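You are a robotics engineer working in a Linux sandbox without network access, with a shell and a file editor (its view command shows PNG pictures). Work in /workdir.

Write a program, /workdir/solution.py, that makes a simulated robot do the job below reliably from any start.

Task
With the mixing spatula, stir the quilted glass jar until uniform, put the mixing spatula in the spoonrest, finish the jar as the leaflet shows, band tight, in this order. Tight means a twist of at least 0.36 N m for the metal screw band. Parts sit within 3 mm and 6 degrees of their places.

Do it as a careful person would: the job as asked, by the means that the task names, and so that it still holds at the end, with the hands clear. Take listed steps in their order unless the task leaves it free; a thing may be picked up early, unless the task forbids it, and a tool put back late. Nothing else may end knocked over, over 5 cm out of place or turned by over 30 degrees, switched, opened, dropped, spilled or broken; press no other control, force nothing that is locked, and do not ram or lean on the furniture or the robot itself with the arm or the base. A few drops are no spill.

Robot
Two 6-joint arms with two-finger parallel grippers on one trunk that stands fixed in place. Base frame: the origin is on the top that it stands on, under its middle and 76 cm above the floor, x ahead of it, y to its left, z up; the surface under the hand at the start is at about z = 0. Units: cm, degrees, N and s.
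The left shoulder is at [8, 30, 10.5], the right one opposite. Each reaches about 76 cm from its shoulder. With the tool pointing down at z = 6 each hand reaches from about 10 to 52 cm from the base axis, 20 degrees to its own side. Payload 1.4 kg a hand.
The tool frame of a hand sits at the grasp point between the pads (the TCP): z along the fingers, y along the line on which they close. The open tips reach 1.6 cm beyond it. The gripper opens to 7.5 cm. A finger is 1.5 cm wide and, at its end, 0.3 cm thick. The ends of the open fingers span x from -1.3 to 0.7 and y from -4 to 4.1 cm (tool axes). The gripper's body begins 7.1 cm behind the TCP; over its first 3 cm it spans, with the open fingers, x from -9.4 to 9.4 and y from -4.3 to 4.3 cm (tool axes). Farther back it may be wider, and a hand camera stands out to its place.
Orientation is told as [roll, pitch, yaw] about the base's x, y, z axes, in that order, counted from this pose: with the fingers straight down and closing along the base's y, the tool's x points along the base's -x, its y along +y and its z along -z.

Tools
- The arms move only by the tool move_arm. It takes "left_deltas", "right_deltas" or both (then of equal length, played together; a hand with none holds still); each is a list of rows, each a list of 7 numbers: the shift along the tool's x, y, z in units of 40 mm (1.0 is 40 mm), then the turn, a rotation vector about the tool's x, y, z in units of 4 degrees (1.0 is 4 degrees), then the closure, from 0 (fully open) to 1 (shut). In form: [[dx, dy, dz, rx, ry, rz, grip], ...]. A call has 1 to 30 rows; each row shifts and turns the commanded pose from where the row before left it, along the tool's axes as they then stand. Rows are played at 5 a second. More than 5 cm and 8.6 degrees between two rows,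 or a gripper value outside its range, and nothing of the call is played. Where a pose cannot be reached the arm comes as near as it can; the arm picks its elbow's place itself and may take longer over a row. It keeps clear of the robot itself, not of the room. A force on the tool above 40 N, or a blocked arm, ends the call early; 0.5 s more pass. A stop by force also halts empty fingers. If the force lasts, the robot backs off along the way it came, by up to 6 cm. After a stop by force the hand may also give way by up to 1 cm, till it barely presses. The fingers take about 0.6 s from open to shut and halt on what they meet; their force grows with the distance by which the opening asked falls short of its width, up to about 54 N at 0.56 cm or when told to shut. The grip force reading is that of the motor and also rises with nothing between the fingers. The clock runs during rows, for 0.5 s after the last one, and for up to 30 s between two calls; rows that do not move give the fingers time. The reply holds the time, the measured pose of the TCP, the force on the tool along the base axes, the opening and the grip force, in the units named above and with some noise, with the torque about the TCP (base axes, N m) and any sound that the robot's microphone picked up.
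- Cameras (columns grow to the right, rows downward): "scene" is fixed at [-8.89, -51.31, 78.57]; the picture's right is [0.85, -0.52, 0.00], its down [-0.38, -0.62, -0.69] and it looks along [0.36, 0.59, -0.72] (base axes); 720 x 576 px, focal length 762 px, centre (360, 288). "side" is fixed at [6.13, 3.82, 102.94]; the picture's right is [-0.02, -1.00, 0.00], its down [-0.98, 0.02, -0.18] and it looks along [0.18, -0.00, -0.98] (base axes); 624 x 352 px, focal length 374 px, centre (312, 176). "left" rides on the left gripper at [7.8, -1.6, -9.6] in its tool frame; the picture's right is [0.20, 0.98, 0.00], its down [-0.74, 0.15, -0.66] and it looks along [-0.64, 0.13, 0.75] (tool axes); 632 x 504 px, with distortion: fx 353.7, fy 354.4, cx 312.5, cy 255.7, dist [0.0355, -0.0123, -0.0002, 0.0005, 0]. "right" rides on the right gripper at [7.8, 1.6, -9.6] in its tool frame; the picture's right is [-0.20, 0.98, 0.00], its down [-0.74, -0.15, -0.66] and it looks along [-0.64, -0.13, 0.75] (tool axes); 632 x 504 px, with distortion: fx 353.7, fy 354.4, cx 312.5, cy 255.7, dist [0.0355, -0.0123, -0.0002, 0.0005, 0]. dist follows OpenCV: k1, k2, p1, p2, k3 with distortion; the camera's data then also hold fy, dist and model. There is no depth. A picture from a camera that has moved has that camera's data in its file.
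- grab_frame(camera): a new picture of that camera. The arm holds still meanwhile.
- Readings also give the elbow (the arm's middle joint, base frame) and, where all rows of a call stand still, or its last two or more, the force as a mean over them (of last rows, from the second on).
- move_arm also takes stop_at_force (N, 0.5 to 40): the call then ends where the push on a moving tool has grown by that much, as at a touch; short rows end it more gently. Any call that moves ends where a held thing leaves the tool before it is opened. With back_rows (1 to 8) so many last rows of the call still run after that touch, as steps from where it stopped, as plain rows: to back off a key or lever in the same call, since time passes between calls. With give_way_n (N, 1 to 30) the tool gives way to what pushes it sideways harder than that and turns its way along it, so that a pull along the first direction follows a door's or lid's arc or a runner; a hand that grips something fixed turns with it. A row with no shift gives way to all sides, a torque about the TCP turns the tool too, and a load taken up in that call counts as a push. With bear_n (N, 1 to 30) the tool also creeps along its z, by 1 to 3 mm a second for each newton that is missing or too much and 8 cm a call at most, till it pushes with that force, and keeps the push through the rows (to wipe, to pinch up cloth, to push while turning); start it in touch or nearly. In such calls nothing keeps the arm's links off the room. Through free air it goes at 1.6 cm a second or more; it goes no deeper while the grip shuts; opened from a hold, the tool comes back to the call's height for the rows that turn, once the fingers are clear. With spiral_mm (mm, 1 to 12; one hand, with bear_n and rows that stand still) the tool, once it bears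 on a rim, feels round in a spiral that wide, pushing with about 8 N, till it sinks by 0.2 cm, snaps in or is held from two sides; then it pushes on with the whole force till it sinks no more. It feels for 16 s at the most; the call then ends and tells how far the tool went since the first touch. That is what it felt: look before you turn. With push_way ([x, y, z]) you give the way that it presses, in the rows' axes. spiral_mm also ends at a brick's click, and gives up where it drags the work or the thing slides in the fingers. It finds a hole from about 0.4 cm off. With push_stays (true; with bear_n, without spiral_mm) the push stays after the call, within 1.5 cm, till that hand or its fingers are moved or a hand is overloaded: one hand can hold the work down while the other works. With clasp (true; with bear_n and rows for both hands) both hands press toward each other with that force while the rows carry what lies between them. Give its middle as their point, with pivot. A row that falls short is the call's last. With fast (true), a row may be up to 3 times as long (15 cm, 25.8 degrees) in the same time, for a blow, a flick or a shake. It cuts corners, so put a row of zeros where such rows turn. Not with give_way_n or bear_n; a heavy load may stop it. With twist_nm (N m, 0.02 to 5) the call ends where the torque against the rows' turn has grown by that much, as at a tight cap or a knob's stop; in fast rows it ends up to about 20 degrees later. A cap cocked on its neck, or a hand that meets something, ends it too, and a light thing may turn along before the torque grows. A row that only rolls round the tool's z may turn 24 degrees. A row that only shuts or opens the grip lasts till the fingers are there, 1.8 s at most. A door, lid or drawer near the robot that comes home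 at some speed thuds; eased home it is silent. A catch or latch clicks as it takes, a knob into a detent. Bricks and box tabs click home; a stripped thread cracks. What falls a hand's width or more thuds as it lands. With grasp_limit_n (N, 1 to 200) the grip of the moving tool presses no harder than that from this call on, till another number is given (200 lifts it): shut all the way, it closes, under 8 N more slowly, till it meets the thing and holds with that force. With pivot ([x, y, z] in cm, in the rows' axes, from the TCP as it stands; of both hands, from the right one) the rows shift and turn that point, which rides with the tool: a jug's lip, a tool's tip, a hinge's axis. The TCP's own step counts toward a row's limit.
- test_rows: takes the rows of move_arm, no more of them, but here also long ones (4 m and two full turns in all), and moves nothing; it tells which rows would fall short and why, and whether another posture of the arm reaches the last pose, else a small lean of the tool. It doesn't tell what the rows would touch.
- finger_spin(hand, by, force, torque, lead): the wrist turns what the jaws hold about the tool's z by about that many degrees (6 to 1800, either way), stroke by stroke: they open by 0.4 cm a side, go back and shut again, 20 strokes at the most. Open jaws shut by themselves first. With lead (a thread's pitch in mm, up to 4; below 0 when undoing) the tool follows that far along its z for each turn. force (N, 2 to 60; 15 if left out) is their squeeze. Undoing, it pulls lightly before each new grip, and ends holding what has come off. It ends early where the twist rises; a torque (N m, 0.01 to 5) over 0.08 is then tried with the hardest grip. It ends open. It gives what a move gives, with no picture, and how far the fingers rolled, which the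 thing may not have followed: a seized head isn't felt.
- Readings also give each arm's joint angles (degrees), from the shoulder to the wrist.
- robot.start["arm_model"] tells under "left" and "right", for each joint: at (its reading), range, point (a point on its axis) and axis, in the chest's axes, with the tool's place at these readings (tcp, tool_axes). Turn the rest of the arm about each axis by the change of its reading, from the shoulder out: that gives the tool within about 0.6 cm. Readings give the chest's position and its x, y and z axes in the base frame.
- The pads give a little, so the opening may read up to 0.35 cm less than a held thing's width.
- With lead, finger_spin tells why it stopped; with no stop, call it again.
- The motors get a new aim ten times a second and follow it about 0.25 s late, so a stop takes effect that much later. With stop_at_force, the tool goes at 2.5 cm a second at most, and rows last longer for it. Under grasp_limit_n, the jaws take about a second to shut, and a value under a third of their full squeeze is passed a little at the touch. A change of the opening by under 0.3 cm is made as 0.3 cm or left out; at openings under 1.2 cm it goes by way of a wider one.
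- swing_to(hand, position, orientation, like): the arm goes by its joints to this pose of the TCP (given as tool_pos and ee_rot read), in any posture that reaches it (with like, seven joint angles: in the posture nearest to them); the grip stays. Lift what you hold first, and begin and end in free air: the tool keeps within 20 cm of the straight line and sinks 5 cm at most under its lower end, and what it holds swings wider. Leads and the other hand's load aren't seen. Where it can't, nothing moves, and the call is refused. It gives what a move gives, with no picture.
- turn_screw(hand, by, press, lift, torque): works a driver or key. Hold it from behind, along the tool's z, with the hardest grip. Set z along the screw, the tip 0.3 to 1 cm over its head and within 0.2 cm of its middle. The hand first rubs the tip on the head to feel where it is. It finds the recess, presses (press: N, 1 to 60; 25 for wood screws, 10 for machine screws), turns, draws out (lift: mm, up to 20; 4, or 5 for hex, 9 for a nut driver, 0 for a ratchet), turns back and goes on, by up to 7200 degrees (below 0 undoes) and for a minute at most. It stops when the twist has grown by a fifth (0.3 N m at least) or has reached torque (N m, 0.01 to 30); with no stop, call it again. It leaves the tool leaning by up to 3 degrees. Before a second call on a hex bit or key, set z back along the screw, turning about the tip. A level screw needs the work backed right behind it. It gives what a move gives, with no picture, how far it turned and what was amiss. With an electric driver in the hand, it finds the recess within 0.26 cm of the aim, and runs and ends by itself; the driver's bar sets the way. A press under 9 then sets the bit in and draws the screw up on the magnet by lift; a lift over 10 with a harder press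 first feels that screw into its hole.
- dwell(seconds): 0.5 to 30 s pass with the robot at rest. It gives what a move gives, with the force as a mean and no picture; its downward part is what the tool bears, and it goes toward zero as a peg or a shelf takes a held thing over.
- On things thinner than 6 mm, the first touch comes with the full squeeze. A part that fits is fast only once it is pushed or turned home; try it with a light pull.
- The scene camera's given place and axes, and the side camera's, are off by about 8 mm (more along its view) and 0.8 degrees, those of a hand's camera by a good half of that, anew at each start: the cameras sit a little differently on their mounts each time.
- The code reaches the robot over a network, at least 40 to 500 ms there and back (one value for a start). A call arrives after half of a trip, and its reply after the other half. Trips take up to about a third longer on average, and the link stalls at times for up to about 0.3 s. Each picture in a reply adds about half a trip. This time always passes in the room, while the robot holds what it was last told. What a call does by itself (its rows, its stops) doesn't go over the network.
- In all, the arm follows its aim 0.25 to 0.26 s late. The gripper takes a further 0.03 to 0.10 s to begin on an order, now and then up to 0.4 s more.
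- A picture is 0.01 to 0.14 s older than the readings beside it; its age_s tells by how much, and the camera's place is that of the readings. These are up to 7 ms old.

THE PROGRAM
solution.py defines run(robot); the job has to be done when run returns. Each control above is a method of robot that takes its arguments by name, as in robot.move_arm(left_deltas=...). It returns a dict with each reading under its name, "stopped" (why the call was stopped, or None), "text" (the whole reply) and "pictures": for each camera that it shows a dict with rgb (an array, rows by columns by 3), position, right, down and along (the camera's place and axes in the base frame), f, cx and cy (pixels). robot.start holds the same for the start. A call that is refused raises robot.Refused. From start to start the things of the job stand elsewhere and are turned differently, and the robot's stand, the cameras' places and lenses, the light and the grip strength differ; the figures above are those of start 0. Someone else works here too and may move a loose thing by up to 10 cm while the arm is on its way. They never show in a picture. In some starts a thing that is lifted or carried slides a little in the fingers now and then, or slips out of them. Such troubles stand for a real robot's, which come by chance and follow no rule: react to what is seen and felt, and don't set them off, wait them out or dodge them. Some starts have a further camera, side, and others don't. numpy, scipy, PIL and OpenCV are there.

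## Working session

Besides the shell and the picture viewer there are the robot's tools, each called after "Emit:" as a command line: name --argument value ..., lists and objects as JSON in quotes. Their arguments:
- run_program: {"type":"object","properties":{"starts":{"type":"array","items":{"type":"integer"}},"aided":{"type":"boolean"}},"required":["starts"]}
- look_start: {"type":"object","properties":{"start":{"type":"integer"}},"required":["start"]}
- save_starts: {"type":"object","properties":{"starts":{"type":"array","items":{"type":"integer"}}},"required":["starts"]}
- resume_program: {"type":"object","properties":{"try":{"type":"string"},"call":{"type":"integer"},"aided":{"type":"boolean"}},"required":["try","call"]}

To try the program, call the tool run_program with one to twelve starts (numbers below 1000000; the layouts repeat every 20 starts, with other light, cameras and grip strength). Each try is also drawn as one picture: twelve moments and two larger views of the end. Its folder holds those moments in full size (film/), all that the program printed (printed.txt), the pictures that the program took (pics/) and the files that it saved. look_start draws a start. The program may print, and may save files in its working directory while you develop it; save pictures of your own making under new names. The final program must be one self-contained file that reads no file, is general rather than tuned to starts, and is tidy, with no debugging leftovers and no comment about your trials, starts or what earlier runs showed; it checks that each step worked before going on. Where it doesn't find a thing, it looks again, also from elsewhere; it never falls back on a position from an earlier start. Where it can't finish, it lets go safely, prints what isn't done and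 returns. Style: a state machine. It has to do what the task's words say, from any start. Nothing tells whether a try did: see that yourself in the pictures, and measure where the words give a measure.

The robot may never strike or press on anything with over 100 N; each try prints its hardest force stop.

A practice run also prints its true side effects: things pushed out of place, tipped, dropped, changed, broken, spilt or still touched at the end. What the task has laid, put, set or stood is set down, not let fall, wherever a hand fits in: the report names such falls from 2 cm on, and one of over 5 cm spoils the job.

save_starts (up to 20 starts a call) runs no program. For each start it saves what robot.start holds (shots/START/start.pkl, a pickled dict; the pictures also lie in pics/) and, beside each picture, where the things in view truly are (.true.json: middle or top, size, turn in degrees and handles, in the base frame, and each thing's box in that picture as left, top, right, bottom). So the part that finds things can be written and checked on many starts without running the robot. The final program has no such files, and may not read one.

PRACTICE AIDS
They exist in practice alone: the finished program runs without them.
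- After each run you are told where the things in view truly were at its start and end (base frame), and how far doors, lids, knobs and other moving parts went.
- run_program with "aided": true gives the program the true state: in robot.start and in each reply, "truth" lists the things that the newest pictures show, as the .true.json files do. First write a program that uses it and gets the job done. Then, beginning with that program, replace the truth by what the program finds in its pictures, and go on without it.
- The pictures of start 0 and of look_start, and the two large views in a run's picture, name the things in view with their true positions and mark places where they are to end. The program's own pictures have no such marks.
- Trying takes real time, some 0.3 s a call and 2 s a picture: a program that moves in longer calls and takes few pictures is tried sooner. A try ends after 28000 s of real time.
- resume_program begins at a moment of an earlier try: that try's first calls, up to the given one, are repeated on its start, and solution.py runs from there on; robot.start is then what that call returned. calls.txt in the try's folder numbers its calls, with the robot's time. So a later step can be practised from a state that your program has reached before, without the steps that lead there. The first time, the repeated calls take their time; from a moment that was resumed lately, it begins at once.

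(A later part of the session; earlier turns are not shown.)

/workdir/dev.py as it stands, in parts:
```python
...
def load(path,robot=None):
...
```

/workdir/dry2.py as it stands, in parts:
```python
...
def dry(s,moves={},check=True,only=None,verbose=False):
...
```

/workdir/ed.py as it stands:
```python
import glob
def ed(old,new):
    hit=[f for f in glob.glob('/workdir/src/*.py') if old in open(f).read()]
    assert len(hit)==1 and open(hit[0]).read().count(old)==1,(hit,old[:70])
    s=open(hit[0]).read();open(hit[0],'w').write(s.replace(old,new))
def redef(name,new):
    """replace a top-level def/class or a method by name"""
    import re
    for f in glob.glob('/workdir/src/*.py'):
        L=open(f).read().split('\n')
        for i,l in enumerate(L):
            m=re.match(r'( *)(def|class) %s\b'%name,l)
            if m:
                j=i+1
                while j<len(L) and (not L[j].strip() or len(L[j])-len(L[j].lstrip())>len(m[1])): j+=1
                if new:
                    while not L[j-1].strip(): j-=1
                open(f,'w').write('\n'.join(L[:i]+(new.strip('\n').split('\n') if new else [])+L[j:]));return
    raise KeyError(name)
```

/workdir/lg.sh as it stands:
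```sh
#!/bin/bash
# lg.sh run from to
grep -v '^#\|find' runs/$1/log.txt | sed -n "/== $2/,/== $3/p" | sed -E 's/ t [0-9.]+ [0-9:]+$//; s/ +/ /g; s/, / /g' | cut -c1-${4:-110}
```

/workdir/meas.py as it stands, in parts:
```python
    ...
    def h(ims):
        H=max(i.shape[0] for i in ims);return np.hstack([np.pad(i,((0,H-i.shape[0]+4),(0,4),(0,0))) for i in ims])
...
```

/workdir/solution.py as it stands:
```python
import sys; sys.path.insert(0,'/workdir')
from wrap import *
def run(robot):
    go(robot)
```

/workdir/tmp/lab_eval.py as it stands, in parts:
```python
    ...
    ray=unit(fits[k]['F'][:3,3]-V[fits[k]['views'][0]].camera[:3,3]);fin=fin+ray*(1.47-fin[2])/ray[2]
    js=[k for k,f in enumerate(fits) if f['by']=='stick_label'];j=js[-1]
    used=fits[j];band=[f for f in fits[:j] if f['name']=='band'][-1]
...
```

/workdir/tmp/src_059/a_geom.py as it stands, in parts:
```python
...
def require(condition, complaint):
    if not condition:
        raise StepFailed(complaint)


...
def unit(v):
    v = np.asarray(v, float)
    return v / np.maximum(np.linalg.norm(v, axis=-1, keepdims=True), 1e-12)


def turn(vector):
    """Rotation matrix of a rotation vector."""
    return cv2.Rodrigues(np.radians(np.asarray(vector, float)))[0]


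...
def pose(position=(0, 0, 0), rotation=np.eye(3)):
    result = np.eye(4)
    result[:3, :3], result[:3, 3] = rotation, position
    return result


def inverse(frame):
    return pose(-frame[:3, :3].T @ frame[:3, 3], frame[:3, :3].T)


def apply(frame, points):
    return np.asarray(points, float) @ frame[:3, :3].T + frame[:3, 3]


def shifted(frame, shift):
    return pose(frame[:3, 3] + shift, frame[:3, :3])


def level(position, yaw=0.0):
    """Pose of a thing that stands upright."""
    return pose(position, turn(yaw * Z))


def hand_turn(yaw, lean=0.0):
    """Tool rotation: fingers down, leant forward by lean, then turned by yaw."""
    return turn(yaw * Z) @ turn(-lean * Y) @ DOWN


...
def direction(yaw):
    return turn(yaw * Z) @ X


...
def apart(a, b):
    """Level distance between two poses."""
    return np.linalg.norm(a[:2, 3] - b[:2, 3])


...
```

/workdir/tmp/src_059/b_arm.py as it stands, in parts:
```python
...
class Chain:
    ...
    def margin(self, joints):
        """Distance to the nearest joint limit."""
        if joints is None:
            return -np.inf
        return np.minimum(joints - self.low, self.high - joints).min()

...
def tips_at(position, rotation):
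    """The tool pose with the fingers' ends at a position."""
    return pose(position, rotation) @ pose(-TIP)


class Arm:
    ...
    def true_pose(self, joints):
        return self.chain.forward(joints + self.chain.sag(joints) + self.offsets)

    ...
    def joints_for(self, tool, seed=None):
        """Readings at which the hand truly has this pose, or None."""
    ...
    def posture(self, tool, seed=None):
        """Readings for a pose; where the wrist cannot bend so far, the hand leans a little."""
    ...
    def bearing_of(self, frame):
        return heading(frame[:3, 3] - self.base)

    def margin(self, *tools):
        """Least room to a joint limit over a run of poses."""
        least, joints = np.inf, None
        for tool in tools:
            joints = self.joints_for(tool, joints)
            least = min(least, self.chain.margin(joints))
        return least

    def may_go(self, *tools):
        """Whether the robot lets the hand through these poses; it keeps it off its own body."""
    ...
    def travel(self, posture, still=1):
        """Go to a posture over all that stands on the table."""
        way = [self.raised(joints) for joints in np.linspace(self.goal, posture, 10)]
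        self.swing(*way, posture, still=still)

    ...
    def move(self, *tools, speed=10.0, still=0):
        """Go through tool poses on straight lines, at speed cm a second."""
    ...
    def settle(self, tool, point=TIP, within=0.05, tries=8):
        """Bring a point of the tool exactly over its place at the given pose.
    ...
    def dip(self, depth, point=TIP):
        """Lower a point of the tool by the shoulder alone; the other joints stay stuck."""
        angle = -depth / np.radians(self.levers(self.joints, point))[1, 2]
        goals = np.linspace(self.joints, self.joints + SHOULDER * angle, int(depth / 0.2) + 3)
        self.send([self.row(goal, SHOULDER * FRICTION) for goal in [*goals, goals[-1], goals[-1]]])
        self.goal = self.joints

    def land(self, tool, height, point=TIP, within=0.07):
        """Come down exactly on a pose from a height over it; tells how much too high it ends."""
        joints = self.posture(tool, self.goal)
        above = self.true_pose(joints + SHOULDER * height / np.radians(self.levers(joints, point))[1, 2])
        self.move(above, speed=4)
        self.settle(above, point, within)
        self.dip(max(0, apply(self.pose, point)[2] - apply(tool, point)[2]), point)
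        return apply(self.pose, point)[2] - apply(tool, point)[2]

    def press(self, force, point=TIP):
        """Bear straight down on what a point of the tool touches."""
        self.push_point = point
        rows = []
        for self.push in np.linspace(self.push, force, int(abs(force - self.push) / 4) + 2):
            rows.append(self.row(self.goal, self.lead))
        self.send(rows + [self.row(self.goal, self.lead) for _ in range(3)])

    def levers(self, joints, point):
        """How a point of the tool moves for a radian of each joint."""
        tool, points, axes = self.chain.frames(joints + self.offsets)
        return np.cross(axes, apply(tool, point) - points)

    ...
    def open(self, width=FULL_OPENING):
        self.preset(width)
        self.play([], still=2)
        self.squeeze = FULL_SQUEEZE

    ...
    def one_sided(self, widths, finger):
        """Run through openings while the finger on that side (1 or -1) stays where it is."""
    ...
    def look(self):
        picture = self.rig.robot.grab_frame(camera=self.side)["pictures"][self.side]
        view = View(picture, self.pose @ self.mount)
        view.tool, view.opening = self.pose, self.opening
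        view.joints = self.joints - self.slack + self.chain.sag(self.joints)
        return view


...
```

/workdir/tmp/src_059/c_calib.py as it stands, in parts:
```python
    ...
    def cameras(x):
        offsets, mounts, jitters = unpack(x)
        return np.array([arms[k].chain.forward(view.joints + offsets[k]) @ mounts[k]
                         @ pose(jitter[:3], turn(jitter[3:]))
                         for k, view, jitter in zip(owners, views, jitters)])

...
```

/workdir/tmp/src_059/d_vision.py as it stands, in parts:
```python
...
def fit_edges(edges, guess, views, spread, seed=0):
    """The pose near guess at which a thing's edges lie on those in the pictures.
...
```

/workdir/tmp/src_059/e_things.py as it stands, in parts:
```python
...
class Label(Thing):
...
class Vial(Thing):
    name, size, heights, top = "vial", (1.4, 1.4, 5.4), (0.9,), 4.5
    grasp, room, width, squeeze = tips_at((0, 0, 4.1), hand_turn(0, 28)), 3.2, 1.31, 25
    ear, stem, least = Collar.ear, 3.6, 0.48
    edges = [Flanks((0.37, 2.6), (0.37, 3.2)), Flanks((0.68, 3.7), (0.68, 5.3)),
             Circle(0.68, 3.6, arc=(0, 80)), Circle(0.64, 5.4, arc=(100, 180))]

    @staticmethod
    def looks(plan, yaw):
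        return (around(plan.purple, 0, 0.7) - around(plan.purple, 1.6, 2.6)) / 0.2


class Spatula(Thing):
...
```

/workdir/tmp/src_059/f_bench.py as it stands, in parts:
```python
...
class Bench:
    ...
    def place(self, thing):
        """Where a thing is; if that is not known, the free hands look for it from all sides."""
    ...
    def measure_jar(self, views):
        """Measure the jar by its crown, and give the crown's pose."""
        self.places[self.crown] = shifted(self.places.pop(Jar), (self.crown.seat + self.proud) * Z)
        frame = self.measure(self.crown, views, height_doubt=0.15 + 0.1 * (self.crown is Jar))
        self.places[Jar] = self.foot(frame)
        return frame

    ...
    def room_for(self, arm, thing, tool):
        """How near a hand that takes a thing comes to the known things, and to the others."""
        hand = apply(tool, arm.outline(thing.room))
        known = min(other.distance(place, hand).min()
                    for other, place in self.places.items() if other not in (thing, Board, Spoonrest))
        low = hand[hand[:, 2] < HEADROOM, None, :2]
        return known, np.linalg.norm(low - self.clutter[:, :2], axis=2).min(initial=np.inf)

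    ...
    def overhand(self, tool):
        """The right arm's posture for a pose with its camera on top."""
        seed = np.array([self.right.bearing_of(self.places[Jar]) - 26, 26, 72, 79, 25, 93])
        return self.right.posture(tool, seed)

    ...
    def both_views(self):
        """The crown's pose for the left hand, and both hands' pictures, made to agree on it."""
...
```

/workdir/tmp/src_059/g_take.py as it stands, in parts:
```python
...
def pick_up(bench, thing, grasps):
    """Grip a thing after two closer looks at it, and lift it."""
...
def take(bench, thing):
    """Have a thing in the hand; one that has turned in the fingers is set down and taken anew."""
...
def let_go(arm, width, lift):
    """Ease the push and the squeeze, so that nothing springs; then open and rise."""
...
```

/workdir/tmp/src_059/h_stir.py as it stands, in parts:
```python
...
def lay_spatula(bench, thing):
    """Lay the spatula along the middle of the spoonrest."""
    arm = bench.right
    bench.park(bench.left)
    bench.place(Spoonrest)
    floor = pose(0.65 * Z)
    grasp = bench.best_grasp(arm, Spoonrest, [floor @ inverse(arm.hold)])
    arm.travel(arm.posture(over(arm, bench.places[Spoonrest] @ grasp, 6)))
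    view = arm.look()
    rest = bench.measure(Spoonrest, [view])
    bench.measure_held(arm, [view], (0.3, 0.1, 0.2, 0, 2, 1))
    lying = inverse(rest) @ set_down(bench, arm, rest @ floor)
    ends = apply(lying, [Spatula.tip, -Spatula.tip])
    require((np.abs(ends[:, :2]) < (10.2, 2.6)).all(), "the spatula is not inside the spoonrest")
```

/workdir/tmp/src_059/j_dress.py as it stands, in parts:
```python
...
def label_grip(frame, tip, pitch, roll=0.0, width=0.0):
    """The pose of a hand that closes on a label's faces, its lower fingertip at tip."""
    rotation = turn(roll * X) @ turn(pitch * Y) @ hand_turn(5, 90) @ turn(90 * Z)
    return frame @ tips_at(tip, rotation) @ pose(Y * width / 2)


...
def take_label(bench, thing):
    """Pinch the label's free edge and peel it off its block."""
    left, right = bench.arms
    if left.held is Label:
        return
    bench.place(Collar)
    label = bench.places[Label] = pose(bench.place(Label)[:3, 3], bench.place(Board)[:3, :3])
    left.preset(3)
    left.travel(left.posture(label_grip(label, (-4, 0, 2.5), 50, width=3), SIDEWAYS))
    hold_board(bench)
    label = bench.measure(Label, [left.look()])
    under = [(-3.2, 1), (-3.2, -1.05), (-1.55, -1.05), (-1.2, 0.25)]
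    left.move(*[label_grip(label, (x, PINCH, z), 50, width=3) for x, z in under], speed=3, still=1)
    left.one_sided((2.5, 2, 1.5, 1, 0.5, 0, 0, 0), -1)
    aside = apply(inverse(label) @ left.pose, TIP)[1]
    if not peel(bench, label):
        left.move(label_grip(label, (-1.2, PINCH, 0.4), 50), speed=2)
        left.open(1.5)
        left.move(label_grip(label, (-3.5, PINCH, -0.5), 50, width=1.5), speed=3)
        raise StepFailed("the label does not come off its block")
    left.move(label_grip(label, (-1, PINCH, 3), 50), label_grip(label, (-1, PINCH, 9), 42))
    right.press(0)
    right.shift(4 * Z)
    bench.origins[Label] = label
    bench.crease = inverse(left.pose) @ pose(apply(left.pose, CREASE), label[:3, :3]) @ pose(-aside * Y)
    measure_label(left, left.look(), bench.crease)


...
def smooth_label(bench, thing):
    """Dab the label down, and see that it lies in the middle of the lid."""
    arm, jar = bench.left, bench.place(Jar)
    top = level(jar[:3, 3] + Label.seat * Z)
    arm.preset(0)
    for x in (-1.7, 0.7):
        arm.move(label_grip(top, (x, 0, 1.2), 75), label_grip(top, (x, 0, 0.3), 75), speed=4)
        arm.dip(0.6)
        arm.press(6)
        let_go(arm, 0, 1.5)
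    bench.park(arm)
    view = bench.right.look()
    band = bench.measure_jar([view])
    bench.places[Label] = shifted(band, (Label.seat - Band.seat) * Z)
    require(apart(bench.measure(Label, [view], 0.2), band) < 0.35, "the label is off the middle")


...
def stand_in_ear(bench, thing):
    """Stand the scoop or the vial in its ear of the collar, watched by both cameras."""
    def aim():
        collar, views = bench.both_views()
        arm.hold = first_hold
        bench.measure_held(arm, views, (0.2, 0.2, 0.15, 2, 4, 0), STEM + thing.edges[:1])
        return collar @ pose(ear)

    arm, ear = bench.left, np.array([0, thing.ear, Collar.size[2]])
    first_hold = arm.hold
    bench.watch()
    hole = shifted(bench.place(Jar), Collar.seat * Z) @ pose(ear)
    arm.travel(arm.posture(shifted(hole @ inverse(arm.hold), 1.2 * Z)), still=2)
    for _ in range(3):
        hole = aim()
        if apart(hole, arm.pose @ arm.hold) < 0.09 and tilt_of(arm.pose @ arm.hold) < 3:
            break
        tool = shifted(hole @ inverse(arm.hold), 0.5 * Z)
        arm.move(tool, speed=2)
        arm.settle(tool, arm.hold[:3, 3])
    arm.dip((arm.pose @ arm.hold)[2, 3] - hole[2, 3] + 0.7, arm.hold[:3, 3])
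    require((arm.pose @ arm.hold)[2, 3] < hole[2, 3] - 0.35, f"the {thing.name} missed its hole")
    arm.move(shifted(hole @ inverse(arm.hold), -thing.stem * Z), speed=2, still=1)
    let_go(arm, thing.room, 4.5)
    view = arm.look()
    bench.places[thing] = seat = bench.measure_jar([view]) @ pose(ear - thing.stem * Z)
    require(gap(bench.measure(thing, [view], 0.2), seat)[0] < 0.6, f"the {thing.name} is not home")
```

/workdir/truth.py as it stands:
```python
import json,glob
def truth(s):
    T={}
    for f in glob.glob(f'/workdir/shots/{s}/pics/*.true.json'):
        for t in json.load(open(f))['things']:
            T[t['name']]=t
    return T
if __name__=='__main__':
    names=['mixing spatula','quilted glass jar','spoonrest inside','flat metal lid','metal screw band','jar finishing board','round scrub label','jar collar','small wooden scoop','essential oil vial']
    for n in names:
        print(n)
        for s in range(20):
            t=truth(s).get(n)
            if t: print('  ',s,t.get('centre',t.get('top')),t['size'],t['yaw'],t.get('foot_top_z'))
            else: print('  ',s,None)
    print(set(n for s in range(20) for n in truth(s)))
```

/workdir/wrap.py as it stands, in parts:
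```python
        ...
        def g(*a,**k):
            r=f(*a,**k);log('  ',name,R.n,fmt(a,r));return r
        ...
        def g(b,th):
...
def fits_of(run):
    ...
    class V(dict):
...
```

```bash
cd /workdir
cat > tmp/v.py <<'E'
import sys;sys.path.insert(0,'/workdir')
from wrap import *
for s in (28,29,30,31,32,34,35,36,37,38):
    for f in glob.glob(f'/workdir/runs/059_start{s}/c*.pkl'):
        d=pickle.load(open(f,'rb'))
        if d['state']=='smooth the label': break
    b=d['bench'];a=b.left;top=level(b.places[Jar][:3,3]+10.3*Z);o=[]
    for p in (85,90,95,100):
        try:
            q=a.posture(label_grip(top,(-.8,-.8,.1),p),a.goal);T=a.true_pose(q);o.append('p%d: ytilt %.0f xtilt %.0f'%(p,np.degrees(np.arcsin(T[2,1])),np.degrees(np.arcsin(T[2,0]))))
        except StepFailed: o.append('-')
    print(s,o,a.goal.round())
arm=b.right;jar=b.places[Jar]
for dy in (-137,-120,-100):
  for lean in (-70,-55,-45,-35):
    for dist in (22,25,28.5):
        rotation = hand_turn(arm.bearing_of(jar) +dy, lean)
        sight = arm.mount[:3, 3] + dist * arm.mount[:3, :3] @ unit((0, -0.38, 1))
        tool = pose(jar[:3, 3] + 11.5 * Z - rotation @ sight, rotation)
        q=arm.joints_for(tool,np.array([arm.bearing_of(jar) - 26, 26, 72, 79, 25, 93]))
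        print(dy,lean,dist,tool[:3,3].round(),None if q is None else q.round())
E
python tmp/v.py | sed -E 's/ +/ /g'
```

```text
28 ['p85: ytilt 5 xtilt 5', 'p90: ytilt -0 xtilt 5', 'p95: ytilt -4 xtilt 4', 'p100: ytilt -7 xtilt 1'] [ 55. 23. 75. 81. 97. -34.]
29 ['p85: ytilt 5 xtilt 5', 'p90: ytilt 0 xtilt 5', 'p95: ytilt -5 xtilt 5', 'p100: ytilt -7 xtilt 2'] [ 54. 22. 75. 83. 97. -30.]
30 ['p85: ytilt 5 xtilt 5', 'p90: ytilt -0 xtilt 5', 'p95: ytilt -4 xtilt 4', 'p100: ytilt -6 xtilt 1'] [ 55. 24. 73. 84. 100. -32.]
31 ['p85: ytilt 5 xtilt 5', 'p90: ytilt -0 xtilt 5', 'p95: ytilt -5 xtilt 5', 'p100: ytilt -8 xtilt 3'] [ 56. 22. 76. 80. 96. -34.]
32 ['p85: ytilt 5 xtilt 5', 'p90: ytilt -0 xtilt 5', 'p95: ytilt -5 xtilt 5', 'p100: ytilt -10 xtilt 5'] [ 57. 19. 79. 76. 96. -35.]
34 ['p85: ytilt 5 xtilt 5', 'p90: ytilt -0 xtilt 5', 'p95: ytilt -5 xtilt 5', 'p100: ytilt -7 xtilt 2'] [ 56. 23. 74. 82. 98. -36.]
35 ['p85: ytilt 5 xtilt 5', 'p90: ytilt -0 xtilt 5', 'p95: ytilt -5 xtilt 5', 'p100: ytilt -7 xtilt 2'] [ 57. 23. 74. 82. 100. -32.]
36 ['p85: ytilt 5 xtilt 5', 'p90: ytilt 0 xtilt 5', 'p95: ytilt -3 xtilt 3', 'p100: ytilt -5 xtilt 0'] [ 54. 25. 73. 84. 98. -38.]
37 ['p85: ytilt 5 xtilt 5', 'p90: ytilt -0 xtilt 5', 'p95: ytilt -4 xtilt 4', 'p100: ytilt -7 xtilt 2'] [ 55. 22. 76. 81. 98. -31.]
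38 ['p85: ytilt 5 xtilt 5', 'p90: ytilt 1 xtilt 4', 'p95: ytilt -2 xtilt 1', 'p100: ytilt -4 xtilt -1'] [ 54. 26. 70. 86. 100. -35.]
-137 -70 22 [33. -6. 14.] [ 15. 9. 127. 23. 19. 109.]
-137 -70 25 [34. -8. 16.] [ 11. 9. 120. 40. 18. 96.]
-137 -70 28.5 [ 34. -11. 18.] [ 5. 11. 112. 61. 18. 81.]
-137 -55 22 [33. -5. 17.] [ 19. 4. 114. 44. 35. 107.]
-137 -55 25 [33. -6. 19.] [ 16. 4. 109. 54. 34. 102.]
-137 -55 28.5 [34. -8. 22.] [ 12. 5. 101. 66. 33. 95.]
-137 -45 22 [33. -3. 18.] [ 24. 4. 105. 54. 45. 110.]
-137 -45 25 [33. -5. 21.] [ 21. 4. 99. 63. 45. 107.]
-137 -45 28.5 [34. -6. 24.] [ 18. 5. 90. 73. 44. 103.]
-137 -35 22 [33. -2. 20.] [ 29. 6. 94. 64. 56. 113.]
-137 -35 25 [33. -3. 23.] [ 28. 7. 86. 72. 56. 112.]
-137 -35 28.5 [33. -4. 26.] [ 26. 9. 76. 81. 55. 110.]
-120 -70 22 [36. -5. 14.] [15. 36. 88. 78. 20. 62.]
-120 -70 25 [37. -7. 16.] [12. 38. 81. 90. 22. 55.]
-120 -70 28.5 [38. -9. 18.] [ 8. 41. 72. 103. 24. 47.]
-120 -55 22 [36. -4. 17.] [19. 26. 85. 75. 34. 77.]
-120 -55 25 [36. -5. 19.] [16. 28. 77. 85. 34. 73.]
-120 -55 28.5 [38. -7. 22.] [13. 31. 67. 96. 35. 68.]
-120 -45 22 [35. -3. 18.] [22. 23. 80. 77. 43. 85.]
-120 -45 25 [36. -4. 21.] [21. 25. 71. 86. 43. 82.]
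-120 -45 28.5 [37. -5. 24.] [18. 28. 59. 97. 43. 79.]
-120 -35 22 [35. -2. 20.] [27. 23. 72. 82. 53. 91.]
-120 -35 25 [35. -2. 23.] [26. 25. 62. 90. 53. 89.]
-120 -35 28.5 [36. -3. 26.] [ 25. 30. 46. 102. 53. 88.]
-100 -70 22 [39. -3. 14.] None
-100 -70 25 [41. -5. 16.] None
-100 -70 28.5 [43. -6. 18.] None
-100 -55 22 [38. -2. 17.] [ 22. 62. 25. 120. 39. 51.]
-100 -55 25 [40. -3. 19.] None
-100 -55 28.5 [41. -4. 22.] None
-100 -45 22 [37. -1. 18.] [ 25. 57. 24. 117. 47. 60.]
-100 -45 25 [38. -2. 21.] None
-100 -45 28.5 [40. -3. 24.] None
-100 -35 22 [36. -0. 20.] None
-100 -35 25 [37. -1. 23.] None
-100 -35 28.5 [38. -1. 26.] None
```

```bash
cd /workdir
cat > tmp/v.py <<'E'
import sys;sys.path.insert(0,'/workdir')
from wrap import *
runs=sorted(os.path.basename(p) for p in glob.glob('/workdir/runs/05[6-9]_start*'))
for r in runs:
    try: fits,V=fits_of(r)
    except Exception as e: continue
    o=[];seen=set()
    for f in fits:
        if f['by']=='measure_label' or f['by']=='<listcomp>':
            n=f['views'][0]
            if n in seen: continue
            seen.add(n);T=V.get(n).tool;g=max([h for h in fits if h['views']==[n] and h['by']==f['by']],key=lambda h:h['q'])
            H=inverse(T)@g['F']
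            o.append('p%.0f fit%.0f T%s q%.2f c%s'%(-np.degrees(np.arcsin(T[2,2])),-np.degrees(np.arcsin(g['F'][2,0])),f['truth'].get('tilt'),g['q'],apply(H,-.8*X).round(2)))
    if o: print(r[2:],' | '.join(o))
E
python tmp/v.py | sed -E 's/ +/ /g'
```

```text
7_start15 p42 fit-41 TNone q0.89 c[0.84 0.01 1.71] | p89 fit13 T180 q0.60 c[1. 1.01 2.4 ]
7_start19 p42 fit-41 TNone q0.88 c[ 0.92 -0.02 1.81] | p88 fit30 T39 q0.76 c[ 1.1 -0.08 2.03] | p67 fit19 T25 q0.77 c[0.98 0.01 2.31]
7_start23 p42 fit-39 TNone q0.89 c[ 0.8 -0.04 1.76] | p90 fit41 T49 q0.78 c[ 0.91 -0.12 1.96] | p57 fit30 T32 q0.76 c[0.87 0.04 2.02]
7_start26 p42 fit-42 TNone q0.88 c[0.62 0.06 1.91] | p89 fit38 T47 q0.76 c[ 0.77 -0.12 1.94] | p57 fit18 T23 q0.75 c[ 0.79 -0.11 1.88]
9_start28 p42 fit-14 TNone q0.85 c[ 0.77 -0.07 1.8 ] | p65 fit32 T35 q0.72 c[ 0.73 -0.07 1.91] | p45 fit17 T27 q0.64 c[0.77 0.15 1.89]
9_start29 p42 fit-41 TNone q0.85 c[ 0.74 -0.01 1.83] | p89 fit31 T44 q0.80 c[ 0.86 -0.22 2.4 ] | p65 fit24 T29 q0.73 c[ 0.89 -0.08 2.18]
9_start30 p42 fit-41 TNone q0.91 c[0.64 0.02 1.97] | p85 fit21 T38 q0.78 c[ 0.75 -0.41 1.97] | p72 fit6 T13 q0.87 c[ 0.65 -0.08 2.19]
9_start31 p42 fit-40 TNone q0.87 c[0.79 0.01 1.81] | p89 fit32 T45 q0.76 c[ 0.93 -0.29 2.04] | p63 fit21 T28 q0.74 c[ 0.83 -0.03 2.1 ]
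9_start32 p42 fit-25 TNone q0.87 c[0.57 0.08 2.19] | p75 fit53 T56 q0.70 c[0.72 0.07 1.96] | p35 fit17 T27 q0.68 c[0.54 0.09 1.76]
9_start33 p42 fit-15 TNone q0.77 c[ 0.64 -0.03 1.83] | p66 fit38 T42 q0.73 c[ 0.63 -0.09 1.85] | p38 fit20 T28 q0.59 c[0.51 0.09 1.66]
9_start34 p42 fit-42 TNone q0.86 c[0.7 0. 1.82] | p90 fit33 T45 q0.77 c[ 0.76 -0.18 2.32] | p61 fit20 T26 q0.78 c[ 0.84 -0.05 1.96]
9_start35 p42 fit-42 TNone q0.89 c[0.85 0.06 1.82] | p89 fit34 T46 q0.77 c[ 1.08 -0.21 2.12] | p59 fit18 T26 q0.81 c[ 1.08 -0.13 2.08]
9_start36 p42 fit-41 TNone q0.87 c[0.74 0. 1.73] | p90 fit27 T42 q0.80 c[ 0.89 -0.27 2.06] | p70 fit25 T33 q0.76 c[ 0.76 -0.03 2.18]
9_start37 p42 fit-29 TNone q0.87 c[0.68 0.02 1.79] | p80 fit47 T53 q0.74 c[ 0.72 -0.11 1.9 ] | p41 fit11 T23 q0.66 c[ 0.85 -0.01 2.04]
9_start38 p42 fit-38 TNone q0.89 c[ 0.75 -0.03 1.77] | p88 fit36 T47 q0.71 c[ 0.83 -0.14 2.01] | p60 fit22 T28 q0.74 c[ 0.81 -0.12 2.04]
```

```bash
cd /workdir
cat > tmp/v.py <<'E'
import sys;sys.path.insert(0,'/workdir')
from wrap import *
from multiprocessing import Pool
runs=sorted(os.path.basename(p) for p in glob.glob('/workdir/runs/05[7-9]_start*'))
def one(r):
    try: fits,V=fits_of(r)
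    except Exception as e: return
    for f in sorted(glob.glob(f'/workdir/runs/{r}/c*.pkl')):
        try: d=pickle.load(open(f,'rb'))
        except Exception: continue
        if d['state']=='stick the label on': break
    else: return
    cr=d['bench'].crease;o=[]
    ns=sorted({f['views'][0] for f in fits if f['by'] in('measure_label','<listcomp>')})[1:3]
    for n in ns:
        own=V[n];other=V[n+1]
        T=[f for f in fits if f['views']==[n] and f['name']!='band'][0]['truth']
        bent=[own.tool@cr@pose(0,turn(-b*Y))@pose(.8*X) for b in range(-40,51,15)]
        s=''
        for vs in ([own,other],[other]):
            F,q=max([fit_edges(Label.front,g,vs,(.25,.2,.2,4,7,0)) for g in bent],key=lambda f:f[1])
            s+=' t%.0f r%.0f q%.2f'%(-np.degrees(np.arcsin(F[2,0])),np.degrees(np.arcsin(F[2,1])),q)
        o.append('T%s'%T.get('tilt')+s)
    return r[2:]+' '+' | '.join(o)
with Pool(4) as p:
    for x in p.map(one,runs):
        if x: print(x)
E
time python tmp/v.py | sed -E 's/ +/ /g'
```

```text
7_start15 T180 t18 r-7 q0.58 t27 r-4 q0.54
7_start19 T39 t25 r-2 q0.76 t33 r-0 q0.75 | T25 t15 r1 q0.78 t16 r2 q0.80
7_start23 T49 t41 r-4 q0.72 t45 r-4 q0.71 | T32 t27 r-0 q0.76 t26 r-1 q0.78
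7_start26 T47 t37 r-3 q0.71 t43 r-4 q0.71 | T23 t15 r0 q0.76 t19 r4 q0.77
9_start28 T35 t30 r-2 q0.76 t30 r-1 q0.81 | T27 t21 r-0 q0.70 t22 r0 q0.86
9_start29 T44 t31 r-1 q0.76 t34 r-2 q0.80 | T29 t23 r-1 q0.78 t22 r-2 q0.84
9_start30 T38 t23 r-1 q0.59 t31 r-1 q0.60 | T13 t9 r-5 q0.68 t-4 r2 q0.68
9_start31 T45 t29 r-3 q0.74 t76 r-5 q0.79 | T28 t21 r-3 q0.77 t25 r-1 q0.83
9_start32 T56 t53 r2 q0.72 t51 r3 q0.78 | T27 t23 r1 q0.79 t24 r1 q0.85
9_start33 T42 t36 r-1 q0.69 t37 r-2 q0.68 | T28 t23 r0 q0.70 t24 r0 q0.76
9_start34 T45 t31 r-2 q0.75 t39 r-1 q0.75 | T26 t20 r-6 q0.76 t23 r-0 q0.81
9_start35 T46 t37 r-3 q0.68 t39 r-4 q0.65 | T26 t18 r-3 q0.73 t24 r-1 q0.70
9_start36 T42 t25 r-2 q0.78 t26 r-3 q0.77 | T33 t24 r-1 q0.79 t24 r-2 q0.83
9_start37 T53 t47 r-2 q0.68 t50 r-1 q0.65 | T23 t21 r-2 q0.67 t23 r-2 q0.73
9_start38 T47 t36 r-4 q0.70 t39 r-3 q0.73 | T28 t20 r-0 q0.78 t20 r-1 q0.82
real	0m51.911s
user	1m36.391s
sys	0m2.769s
```

```bash
cd /workdir && cat > tmp/e.py <<'E'
import sys;sys.path.insert(0,'/workdir')
from ed import *
redef('measure_label','''
def measure_label(bench, views, least):
    """See how the label stands in the hand: peeling leaves a crease that slowly springs back."""
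    arm = bench.left
    bent = [arm.pose @ bench.crease @ pose(0, turn(-bend * Y)) @ pose(0.8 * X)
            for bend in range(-40, 51, 15)]
    fits = [fit_edges(Label.front, guess, views, (0.25, 0.2, 0.2, 4, 7, 0)) for guess in bent]
    label, share = max(fits, key=lambda fit: fit[1])
    arm.held, arm.hold = Label if share > least else None, inverse(arm.pose) @ label
    require(arm.held, "the label is not in the hand")
''')
ed("measure_label(left, left.look(), bench.crease)","measure_label(bench, [left.look()], 0.62)")
redef('stick_label','''
def aim_label(bench):
    """Bring the label's far edge exactly over its place, watched by both cameras."""
    def landing(label):
        far = apply(label, 2.4 * X)
        return np.array([far[0] - 2.45, label[1, 3], far[2]])

    arm = bench.left
    bench.watch(steeply=True)
    bench.measure_jar([bench.right.look()])
    top = level(bench.places[Jar][:3, 3] + Label.seat * Z)
    arm.travel(arm.posture(label_grip(top, (-1, PINCH, 4.5), 55), arm.goal), still=2)
    for count in range(5):
        measure_label(bench, bench.both_views()[1], 0.5)
        top, label = level(bench.places[Jar][:3, 3] + Label.seat * Z), arm.pose @ arm.hold
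        if count > 1 and apart(pose(landing(label)), top) < 0.055 * count:
            break
        pitch = np.degrees(np.arcsin(label[2, 0]) - np.arcsin(arm.pose[2, 2])) + 6
        tool = label_grip(top, (0, 0, 0), np.clip(pitch, 27, 60))
        tool = shifted(tool, top[:3, 3] + (1.0 if count else 1.7) * Z - landing(tool @ arm.hold))
        arm.move(tool, speed=3, still=1)
        if count:
            arm.settle(tool, arm.hold[:3, 3])
    return top


def stick_label(bench, thing):
    """Set the label's far edge on the lid, lay the rest down and press it on."""
    arm, top = bench.left, aim_label(bench)
    arm.dip(apply(arm.pose, CREASE)[2] - top[2, 3] - 0.2)
    x, y, _ = apply(inverse(top) @ arm.pose, CREASE)
    arm.held = None
    arm.move(label_grip(top, (x, y, 0.1), 94), speed=3, still=1)
    arm.dip(0.3)
    arm.press(9)
    arm.one_sided((0.4, 0.8, 0.8, 1.2, 1.6, 1.6, 1.6), 1)
    let_go(arm, 1.6, 1.5)
''')
ed('''    for x in (-1.7, 0.7):
        arm.move(label_grip(top, (x, 0, 1.2), 75), label_grip(top, (x, 0, 0.3), 75), speed=4)''',
'''    for x, y in ((0.8, -0.8), (0.8, 0.8), (-1.5, 0.7), (-1.5, -0.7)):
        arm.move(label_grip(top, (x, y, 1.2), 80), label_grip(top, (x, y, 0.3), 80), speed=4)''')
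redef('watch','''
    def watch(self, steeply=False):
        """Bring the right hand's camera to where it overlooks the top of the jar."""
        arm, jar = self.right, self.place(Jar)
        lean, distance = (-42, 27) if steeply else (-70, 28.5)
        rotation = hand_turn(arm.bearing_of(jar) - 137, lean)
        sight = arm.mount[:3, 3] + distance * arm.mount[:3, :3] @ unit((0, -0.38, 1))
        tool = pose(jar[:3, 3] + 11.5 * Z - rotation @ sight, rotation)
        if gap(arm.target, tool)[0] > 2:
            arm.travel(self.overhand(tool))
            arm.open()
''')
ed("floor = pose(0.65 * Z)","floor = pose(1.45 * Z)")
E
python tmp/e.py; ./lg.sh 059_start34 'take the spatula' 'stir' 130; ./lg.sh 059_start34 'take the spatula' xx 130 | grep '!!\|== ' | head -12; sed -n '/class Fake/,/os.makedirs/p' dry.py; grep -h "robot's body" runs/059_start34/calls.txt | head -3 | cut -c1-400
```

```text
== take the spatula call 62
 fit 21 spatula ['r67'] [ 13.93 -15.18 0.39] y23 t0 q0.71 d0.14 T [14.2 -15.1 0.3] 
 fit 22 spatula ['r69'] [ 13.98 -15.17 0.37] y23 t0 q0.64 d0.06 T [14.2 -15.1 0.3] 
 land 72 [-0.05 -0.05 0.04]
 shut 73 0.95 [ 0. -0.1 0.8]
 land 77 [0.14 0.1 0.2 ]
 shut 79 1.02 [-0.2 0. 0.3]
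 ~ 80 spatula [ 23.3 -16.1 0.3] y20 t0
 fit 23 spatula ['r82'] [ 23.05 -16.03 0.27] y21 t0 q0.66 d0.27 T [23.3 -16.1 0.3] 
 fit 24 spatula ['r85'] [ 23.18 -16.09 0.11] y21 t0 q0.72 d0.21 T [23.3 -16.1 0.3] 
 fit 25 spatula ['r87'] [ 23.21 -16.05 0.06] y21 t0 q0.67 d0.07 T [23.3 -16.1 0.3] 
 land 89 [0.22 0.21 0.68]
 ~ 90 spatula [ 23.4 -16. 0.7] y20 t1
 shut 90 1.07 [-0.2 0.9 -0.1]
== stir call 91
== take the spatula call 123
 land 127 [-0.19 -0.01 -0.02]
 shut 129 1.15 [ 0.1 -0.3 0.2]
 ~ 130 spatula [ 22.9 -16.1 0.3] y20 t0
 fit 31 spatula ['r132'] [ 22.96 -15.92 0.01] y22 t0 q0.69 d0.29 T [22.9 -16.1 0.3] 
!! take the spatula 133 the right hand cannot get at the spatula
== take the spatula call 137
 fit 32 spatula ['r142'] [ 22.75 -15.94 0.04] y21 t0 q0.72 d0.21 T [22.9 -16.1 0.3] 
 fit 33 spatula ['r144'] [ 22.79 -15.94 0.09] y22 t0 q0.64 d0.06 T [22.9 -16.1 0.3] 
 land 147 [-0.02 0.01 0.23]
 shut 148 0.95 [0.2 0.3 0.6]
 land 152 [0.06 0.02 0.34]
 shut 154 1.0 [-0.2 -0.2 0.5]
 fit 34 spatula ['r157'] [ 23.11 -16.02 0.05] y20 t0 q0.67 d0.12 T [23.1 -16.2 0.3] 
!! take the spatula 158 the right hand cannot get at the spatula
== take the spatula call 162
 fit 35 spatula ['r168'] [ 23.03 -16.03 0.05] y20 t0 q0.72 d0.08 T [23.1 -16.2 0.3] 
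 fit 36 spatula ['r170'] [ 23. -16. 0.16] y20 t0 q0.65 d0.11 T [23.1 -16.2 0.3] 
 land 176 [ 0.01 -0.03 0.13]
 shut 177 0.95 [-0.6 -0.5 0.3]
 land 182 [0.18 0.11 0.37]
 shut 184 1.02 [-0.4 -0.2 1.3]
 ~ 185 spatula [ 23.3 -16.1 0.3] y8 t0
 fit 37 spatula ['r187'] [ 23.26 -15.93 0.07] y10 t0 q0.66 d0.27 T [23.3 -16.1 0.3] 
 fit 38 spatula ['r190'] [ 23.33 -16. 0.02] y9 t0 q0.76 d0.11 T [23.3 -16.1 0.3] 
 fit 39 spatula ['r192'] [ 23.27 -15.99 0.12] y10 t0 q0.69 d0.12 T [23.3 -16.1 0.3] 
 land 196 [0.09 0.05 0.28]
 shut 197 1.1 [ 0.1 -0.4 2. ]
== stir call 198
== take the spatula call 62
== stir call 91
!! stir 117 the spatula does not lie in the hand as it should
== take the spatula call 123
!! take the spatula 133 the right hand cannot get at the spatula
== take the spatula call 137
!! take the spatula 158 the right hand cannot get at the spatula
== take the spatula call 162
== stir call 198
== lay the spatula in the spoonrest call 228
== take the lid call 245
== lay the lid on call 255
class Fake:
    class Refused(Exception): pass
    def __init__(s): s.start=pickle.load(open('/workdir/shots/8/start.pkl','rb'));s.t=0;s.adopt(Rig(s))
    def adopt(s,rig):
        s.c={a.side:a.chain for a in(rig.left,rig.right)};s.q={a.side:a.goal.copy() for a in(rig.left,rig.right)};s.w={a.side:a.opening for a in(rig.left,rig.right)}
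        s.aim={a.side:a.chain.forward(a.goal) if a.aim is None else a.aim for a in(rig.left,rig.right)}
    def rep(s):
        r=dict(stopped=None,t=s.t,text='')
        for k in s.c:
            T=s.c[k].forward(s.q[k]);r.update({k+'_tool_pos':T[:3,3],k+'_ee_rot':Rotation.from_matrix(T[:3,:3]@DOWN).as_euler('xyz',degrees=True),k+'_joint angles':np.insert(s.q[k],2,0),k+'_wrist_force':[0,0,0],k+'_wrist_torque':[0,0,0],k+'_grip_width':s.w[k],k+'_grip_force':0})
        return r
    def move_arm(s,**kw):
        for k in s.c:
            for row in kw.get(k+'_deltas',[]):
                row=np.array(row)
                if np.linalg.norm(row[:3])*4>5 or np.linalg.norm(row[3:6])*4>8.6: raise s.Refused('row too long %s'%row)
                s.aim[k]=s.aim[k]@pose(row[:3]*4,turn(row[3:6]*4));q=s.c[k].solve(s.aim[k],s.q[k]);s.q[k]=np.clip(s.q[k],q-FRICTION,q+FRICTION);s.w[k]=7.5*(1-row[6]);s.t+=.2
        s.t+=.9;return s.rep()
    def swing_to(s,hand,position,orientation,like):
        s.aim[hand]=pose(position,Rotation.from_euler('xyz',orientation,degrees=True).as_matrix()@DOWN);return s.rep()
    def dwell(s,seconds): return s.rep()
    def test_rows(s,**k): return dict(text="ok")
    def grab_frame(s,camera): return dict(stopped=None,pictures={camera:{**s.start['pictures'][camera],'rgb':np.full_like(s.start['pictures'][camera]['rgb'],128)}})
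os.makedirs('/tmp/dry',exist_ok=True);os.chdir('/tmp/dry');open('log.txt','w')
```

```bash
cd /workdir && cat > tmp/e.py <<'E'
import sys;sys.path.insert(0,'/workdir')
from ed import *
redef('take_spatula','''
def handy(bench, tool, spare):
    """Whether the right hand can hold the spatula so, and also that much nearer to the robot."""
    arm = bench.right
    tools = [shifted(tool, -spare * direction(yaw)) for yaw in (0, arm.bearing_of(tool))]
    return (bench.room_for(arm, Spatula, tool)[0] > 1
            and arm.margin(shifted(tool, 5 * Z), tool, *tools) > 4
            and arm.may_go(shifted(tool, 4 * Z), *tools))


def roomy_spot(bench, lying, grasp):
    """The nearest bare spot to which a grasp brings the spatula, with room for the proper one."""
    def bare(spot):
        line = apply(spot, np.linspace(-Spatula.tip, Spatula.tip, 12))
        gaps = [other.distance(frame, line).min() for other, frame in bench.places.items()]
        return min(*gaps, *Spatula.distance(spot, bench.clutter)) > 2

    spots = [level((x, y, lying[2, 3]), yaw)
             for x in range(23, 34, 2) for y in range(-26, 0, 2) for yaw in range(-60, 21, 10)]
    spots.sort(key=lambda spot: apart(spot, lying) + gap(spot, lying)[1] / 10)
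    return next((spot for spot in spots if bare(spot) and handy(bench, spot @ grasp, 0.5)
                 and handy(bench, spot @ Spatula.grasp, 2.5)), lying)


def take_spatula(bench, thing):
    """Take the spatula by its handle; where that lies too near the robot, move it out first."""
    arm = bench.right
    if not arm.held and not handy(bench, bench.place(Spatula) @ Spatula.grasp, 0.8):
        pick_up(bench, Spatula, Spatula.middle_grasps)
        bench.origins[Spatula] = roomy_spot(bench, bench.origins[Spatula], inverse(arm.hold))
        arm.askew = True
    take(bench, Spatula)
''')
E
python tmp/e.py; ./lg.sh 059_start29 'take the collar' 'take the scoop' 130; for s in 28 30 31 32 34 35 36 37 38; do echo $s $(./lg.sh 059_start$s 'take the collar' 'take the scoop' 130 | grep -E 'collar (_held )?\[|~ [0-9]+ (jar|collar)' | sed -E 's/.*(~ [0-9]+ [a-z]+).*(y-?[0-9]+) t.*/\1 \2/; s/ fit.*\] (y-?[0-9]+) t.*/\1/' | tr '\n' '|'); done; grep -h -i "out of reach" runs/059_start30/calls.txt runs/059_start30/log.txt | head -3 | cut -c1-500
```

```text
== take the collar call 326
 fit 74 collar ['l329'] [41.33 11.95 0.66] y-1 t0 q0.63 d0.37 T [42.0 11.7 1.7] 
 fit 75 collar ['l331'] [41.43 11.97 0.55] y-1 t0 q0.69 d0.15 T [42.0 11.7 1.7] 
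 land 335 [-0.05 0.07 -0.1 ]
 shut 336 1.8 [-0.1 0.1 0.6]
== fit the collar call 337
 fit 76 collar _held ['l339'] [30.57 1.01 12.58] y-0 t0 q0.68 d0.19 T [31.1 0.7 13.5] 
 fit 77 band ['l339'] [30.82 6.03 8.69] y-0 t0 q0.61 d0.41 T [31.4 5.7 9.7] 
 hook 343 1.36
 shut 345 1.87 [-0.2 0.4 0.6]
 ~ 346 collar [31.4 5.7 10. ] y-89 t0
== seat the collar call 348
 fit 78 collar ['l350'] [30.8 5.99 9.08] y0 t0 q0.56 d0.16 T [31.4 5.7 10.0] 
 fit 79 collar ['l357'] [30.8 5.94 9.09] y0 t0 q0.57 d0.17 T [31.4 5.7 10.0] 
== take the scoop call 358
28 y1|y1|y-0|~ 347 collar y-89|y-0|y-0|
30 y-1|y-1|y-1|~ 364 collar y-89|y0|y1|
31 y1|y1|y-1|~ 349 collar y-91|y0|y0|
32 y3|y3|y0|~ 346 collar y-93|y1|y1|
34 y1|y1|y-0|~ 467 collar y-91|y-0|y-0|
35 y-0|y0|y-1|~ 342 collar y-90|y0|y-0|
36 y1|y1|y-1|~ 349 collar y-91|y-0|y-0|
37 y-0|y0|y-1|~ 365 collar y-90|y0|y0|
38 y-2|y-2|y0|~ 386 collar y-89|y-1|y-1|
# 266 move_arm  {'left hand out of reach, approached as far as the arm can': "row 1 (row 1: the arm can't take that pose from this posture; short by 0.0 cm and 4.0 degrees)"}
!! tighten the band 267 the left arm stopped: out of reach
```

```bash
cd /workdir && ./lg.sh 059_start29 'take the scoop' xx 130 | grep -v 'fit.*\(scoop\|vial\) \['; ./lg.sh 059_start30 'tighten' 'take the label' 130 | grep -v '~' | tail -14
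```

```text
== take the scoop call 358
 land 366 [-0. 0. -0.01]
 shut 367 1.72 [0. 0. 0.1]
== stand the scoop in its ear call 368
 fit 82 collar ['r371'] [30.61 5.62 8.91] y1 t0 q0.65 d0.38 T [31.4 5.7 10.0] 
 fit 83 collar ['l370'] [30.81 5.86 9.1 ] y1 t0 q0.61 d0.36 T [31.4 5.7 10.0] 
 fit 84 scoop _held ['l370' 'r371'] [30.54 1.11 11.62] y0 t1 q0.85 d0.22 T [31.2 0.9 15.3] 1
 fit 85 collar ['r380'] [30.62 5.62 8.89] y0 t0 q0.61 d0.31 T [31.4 5.7 10.0] 
 fit 86 collar ['l379'] [30.83 5.84 9.06] y1 t0 q0.60 d0.32 T [31.4 5.7 10.0] 
 fit 87 scoop _held ['l379' 'r380'] [30.93 1.03 11. ] y1 t0 q0.91 d0.21 T [31.5 0.8 14.7] 1
 shut 384 1.76 [ 0.9 -1.3 1.1]
 ~ 385 scoop [31.6 0.8 10.2] y-87 t0
 fit 88 collar ['l387'] [30.74 5.84 9.03] y3 t0 q0.56 d0.13 T [31.3 5.7 10.0] 
== take the vial call 388
 land 398 [-0.17 0.04 -0.21]
 shut 399 1.32 [ 0.1 -0.1 0.3]
== stand the vial in its ear call 400
 fit 92 collar ['r403'] [30.56 5.54 8.96] y3 t0 q0.64 d0.35 T [31.3 5.7 10.0] 
 fit 93 collar ['l402'] [30.78 5.88 9.08] y3 t0 q0.53 d0.44 T [31.3 5.7 10.0] 
 fit 94 vial _held ['l402' 'r403'] [30.24 10.54 11.94] y3 t0 q0.72 d0.32 T [30.7 10.3 14.7] 
 fit 95 collar ['r412'] [30.55 5.56 8.94] y3 t0 q0.65 d0.40 T [31.3 5.7 10.0] 
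 fit 96 collar ['l411'] [30.82 5.89 9.06] y4 t0 q0.53 d0.45 T [31.3 5.7 10.0] 
 fit 97 vial _held ['l411' 'r412'] [30.41 10.64 11.05] y3 t1 q0.71 d0.33 T [30.9 10.4 13.9] 1
 fit 98 collar ['r419'] [30.55 5.55 8.94] y3 t0 q0.65 d0.43 T [31.3 5.7 10.0] 
 fit 99 collar ['l418'] [30.77 5.85 9.07] y4 t0 q0.53 d0.40 T [31.3 5.7 10.0] 
 fit 100 vial _held ['l418' 'r419'] [30.58 10.64 11.15] y4 t3 q0.72 d0.33 T [31.0 10.4 13.9] 2
 ~ 423 collar [31.4 5.7 10.1] y-85 t2
 ~ 423 scoop [31.8 0.8 10.4] y-85 t1
 shut 425 1.34 [0.7 0. 1.3]
 ~ 426 jar [31.6 4.9 5.1] y-93 t0
 ~ 426 lid [31.6 4.9 10.2] y-9 t0
 ~ 426 label [31.5 5.1 10.4] y-95 t0
 ~ 426 collar [31.6 4.8 10. ] y-84 t0
 ~ 426 scoop [32.1 0. 10.2] y-85 t1
 ~ 426 vial [31.2 9.7 9.8] y-86 t0
 ~ 426 band [31.6 4.9 9.7] y-48 t0
 fit 101 collar ['l428'] [30.99 4.99 9.09] y6 t0 q0.52 d0.91 T [31.6 4.8 10.0] 
end call 431 t 836.4 09:25:27 support [np.int64(2777) np.int64(1702)]
 twist_band 224 0.10 [-0.2 0.15 0. ] jar -90.0 band -117.0
 shut 227 7.24 [-1.2 -0. 0.2]
 twist_band 234 0.10 [-0.03 0.12 0. ] jar -89.0 band 180.0
 shut 237 7.16 [-1.2 0.5 -0. ]
 twist_band 244 0.10 [0.01 0.05 0. ] jar -89.0 band 117.0
 shut 247 7.25 [-0.8 -0.2 0. ]
 twist_band 254 0.10 [-0.14 0.02 0. ] jar -89.0 band 55.0
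 shut 257 7.18 [-0.8 1.1 -0. ]
!! tighten the band 267 the left arm stopped: out of reach
== tighten the band call 273
 fit 46 band ['l275'] [30.81 5.37 8.66] y-0 t0 q0.69 d0.30 T [31.1 5.9 9.7] 
 fit 47 band ['r278'] [31.11 5.55 8.91] y-0 t0 q0.65 d0.39 T [31.1 5.9 9.7] 
 shut 281 6.1 [ 1.5 -0. 0.1]
== take the label call 285
```

```bash
cd /workdir && cat > tmp/e.py <<'E'
import sys;sys.path.insert(0,'/workdir')
from ed import *
ed("arm.move(shifted(hole @ inverse(arm.hold), -thing.stem * Z), speed=2, still=1)","arm.move(shifted(hole @ inverse(arm.hold), (0.2 - thing.stem) * Z), speed=2, still=1)")
ed("tips_at((0, 0, 4.1), hand_turn(0, 28))","tips_at((0, 0, 4.2), hand_turn(0, 28))")
E
python tmp/e.py; timeout 560 python dry2.py 8 14 2>&1 | tail -8 | cut -c1-900
```

```text
    ~~~~~~~^^^^^^^^^^^^^^^^^^^^^^^^^^^^^^^^^^^^^^^^^^^^^^
  File "/workdir/src/b_arm.py", line 342, in dip
    goals = np.linspace(self.joints, self.joints + SHOULDER * angle, int(depth / 0.2) + 3)
    raise ValueError(
        f"Number of samples, {num}, must be non-negative."
    )
ValueError: Number of samples, -1, must be non-negative.
```

```bash
cd /workdir && cat > tmp/e.py <<'E'
import sys;sys.path.insert(0,'/workdir')
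from ed import *
ed("return np.array([far[0] - 2.45, label[1, 3], far[2]])","return np.array([far[0] - 2.45, label[1, 3], min(far[2], label[2, 3])])")
ed("np.clip(pitch, 27, 60)","np.clip(pitch, 27, 80)")
ed("""        angle = -depth / np.radians(self.levers(self.joints, point))[1, 2]""","""        depth = max(0, depth)
        angle = -depth / np.radians(self.levers(self.joints, point))[1, 2]""")
ed("self.dip(max(0, apply(self.pose, point)[2] - apply(tool, point)[2]), point)","self.dip(apply(self.pose, point)[2] - apply(tool, point)[2], point)")
E
python tmp/e.py; cat > tmp/d.py <<'E'
import sys;sys.path.insert(0,'/workdir')
import dry2
dry2.BEND=float(sys.argv[2]);dry2.dry(int(sys.argv[1]))
E
(timeout 560 python tmp/d.py 8 85 2>&1 | tail -4 | cut -c1-900) & (timeout 560 python tmp/d.py 14 40 2>&1 | tail -4 | cut -c1-900); wait
```

```text
14 {} t 569 calls 235 stir/hands -0.0@swirl:98; tighten band/joint 0.8@tighten_band:136; tighten band/spatula 0.6@hold_jar:98; tighten band/hands -0.0@twist_band:112; take label/collar 0.0@hold_board:31; stick label on/hands -0.4@aim_label:84; stick label on/joint 0.6@let_go:51; smooth label/hands -0.5@smooth_label:119; take collar/vial 0.6@pick_up:22
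8 {} t 568 calls 234 stir/hands -0.1@swirl:98; tighten band/joint 0.8@tighten_band:136; tighten band/spatula 0.6@tighten_band:146; tighten band/hands -0.0@twist_band:112; take label/collar 0.0@hold_board:31; stick label on/hands -0.5@aim_label:93; stick label on/joint 0.6@let_go:51; smooth label/hands -0.4@smooth_label:119; take collar/vial 0.6@pick_up:22
```

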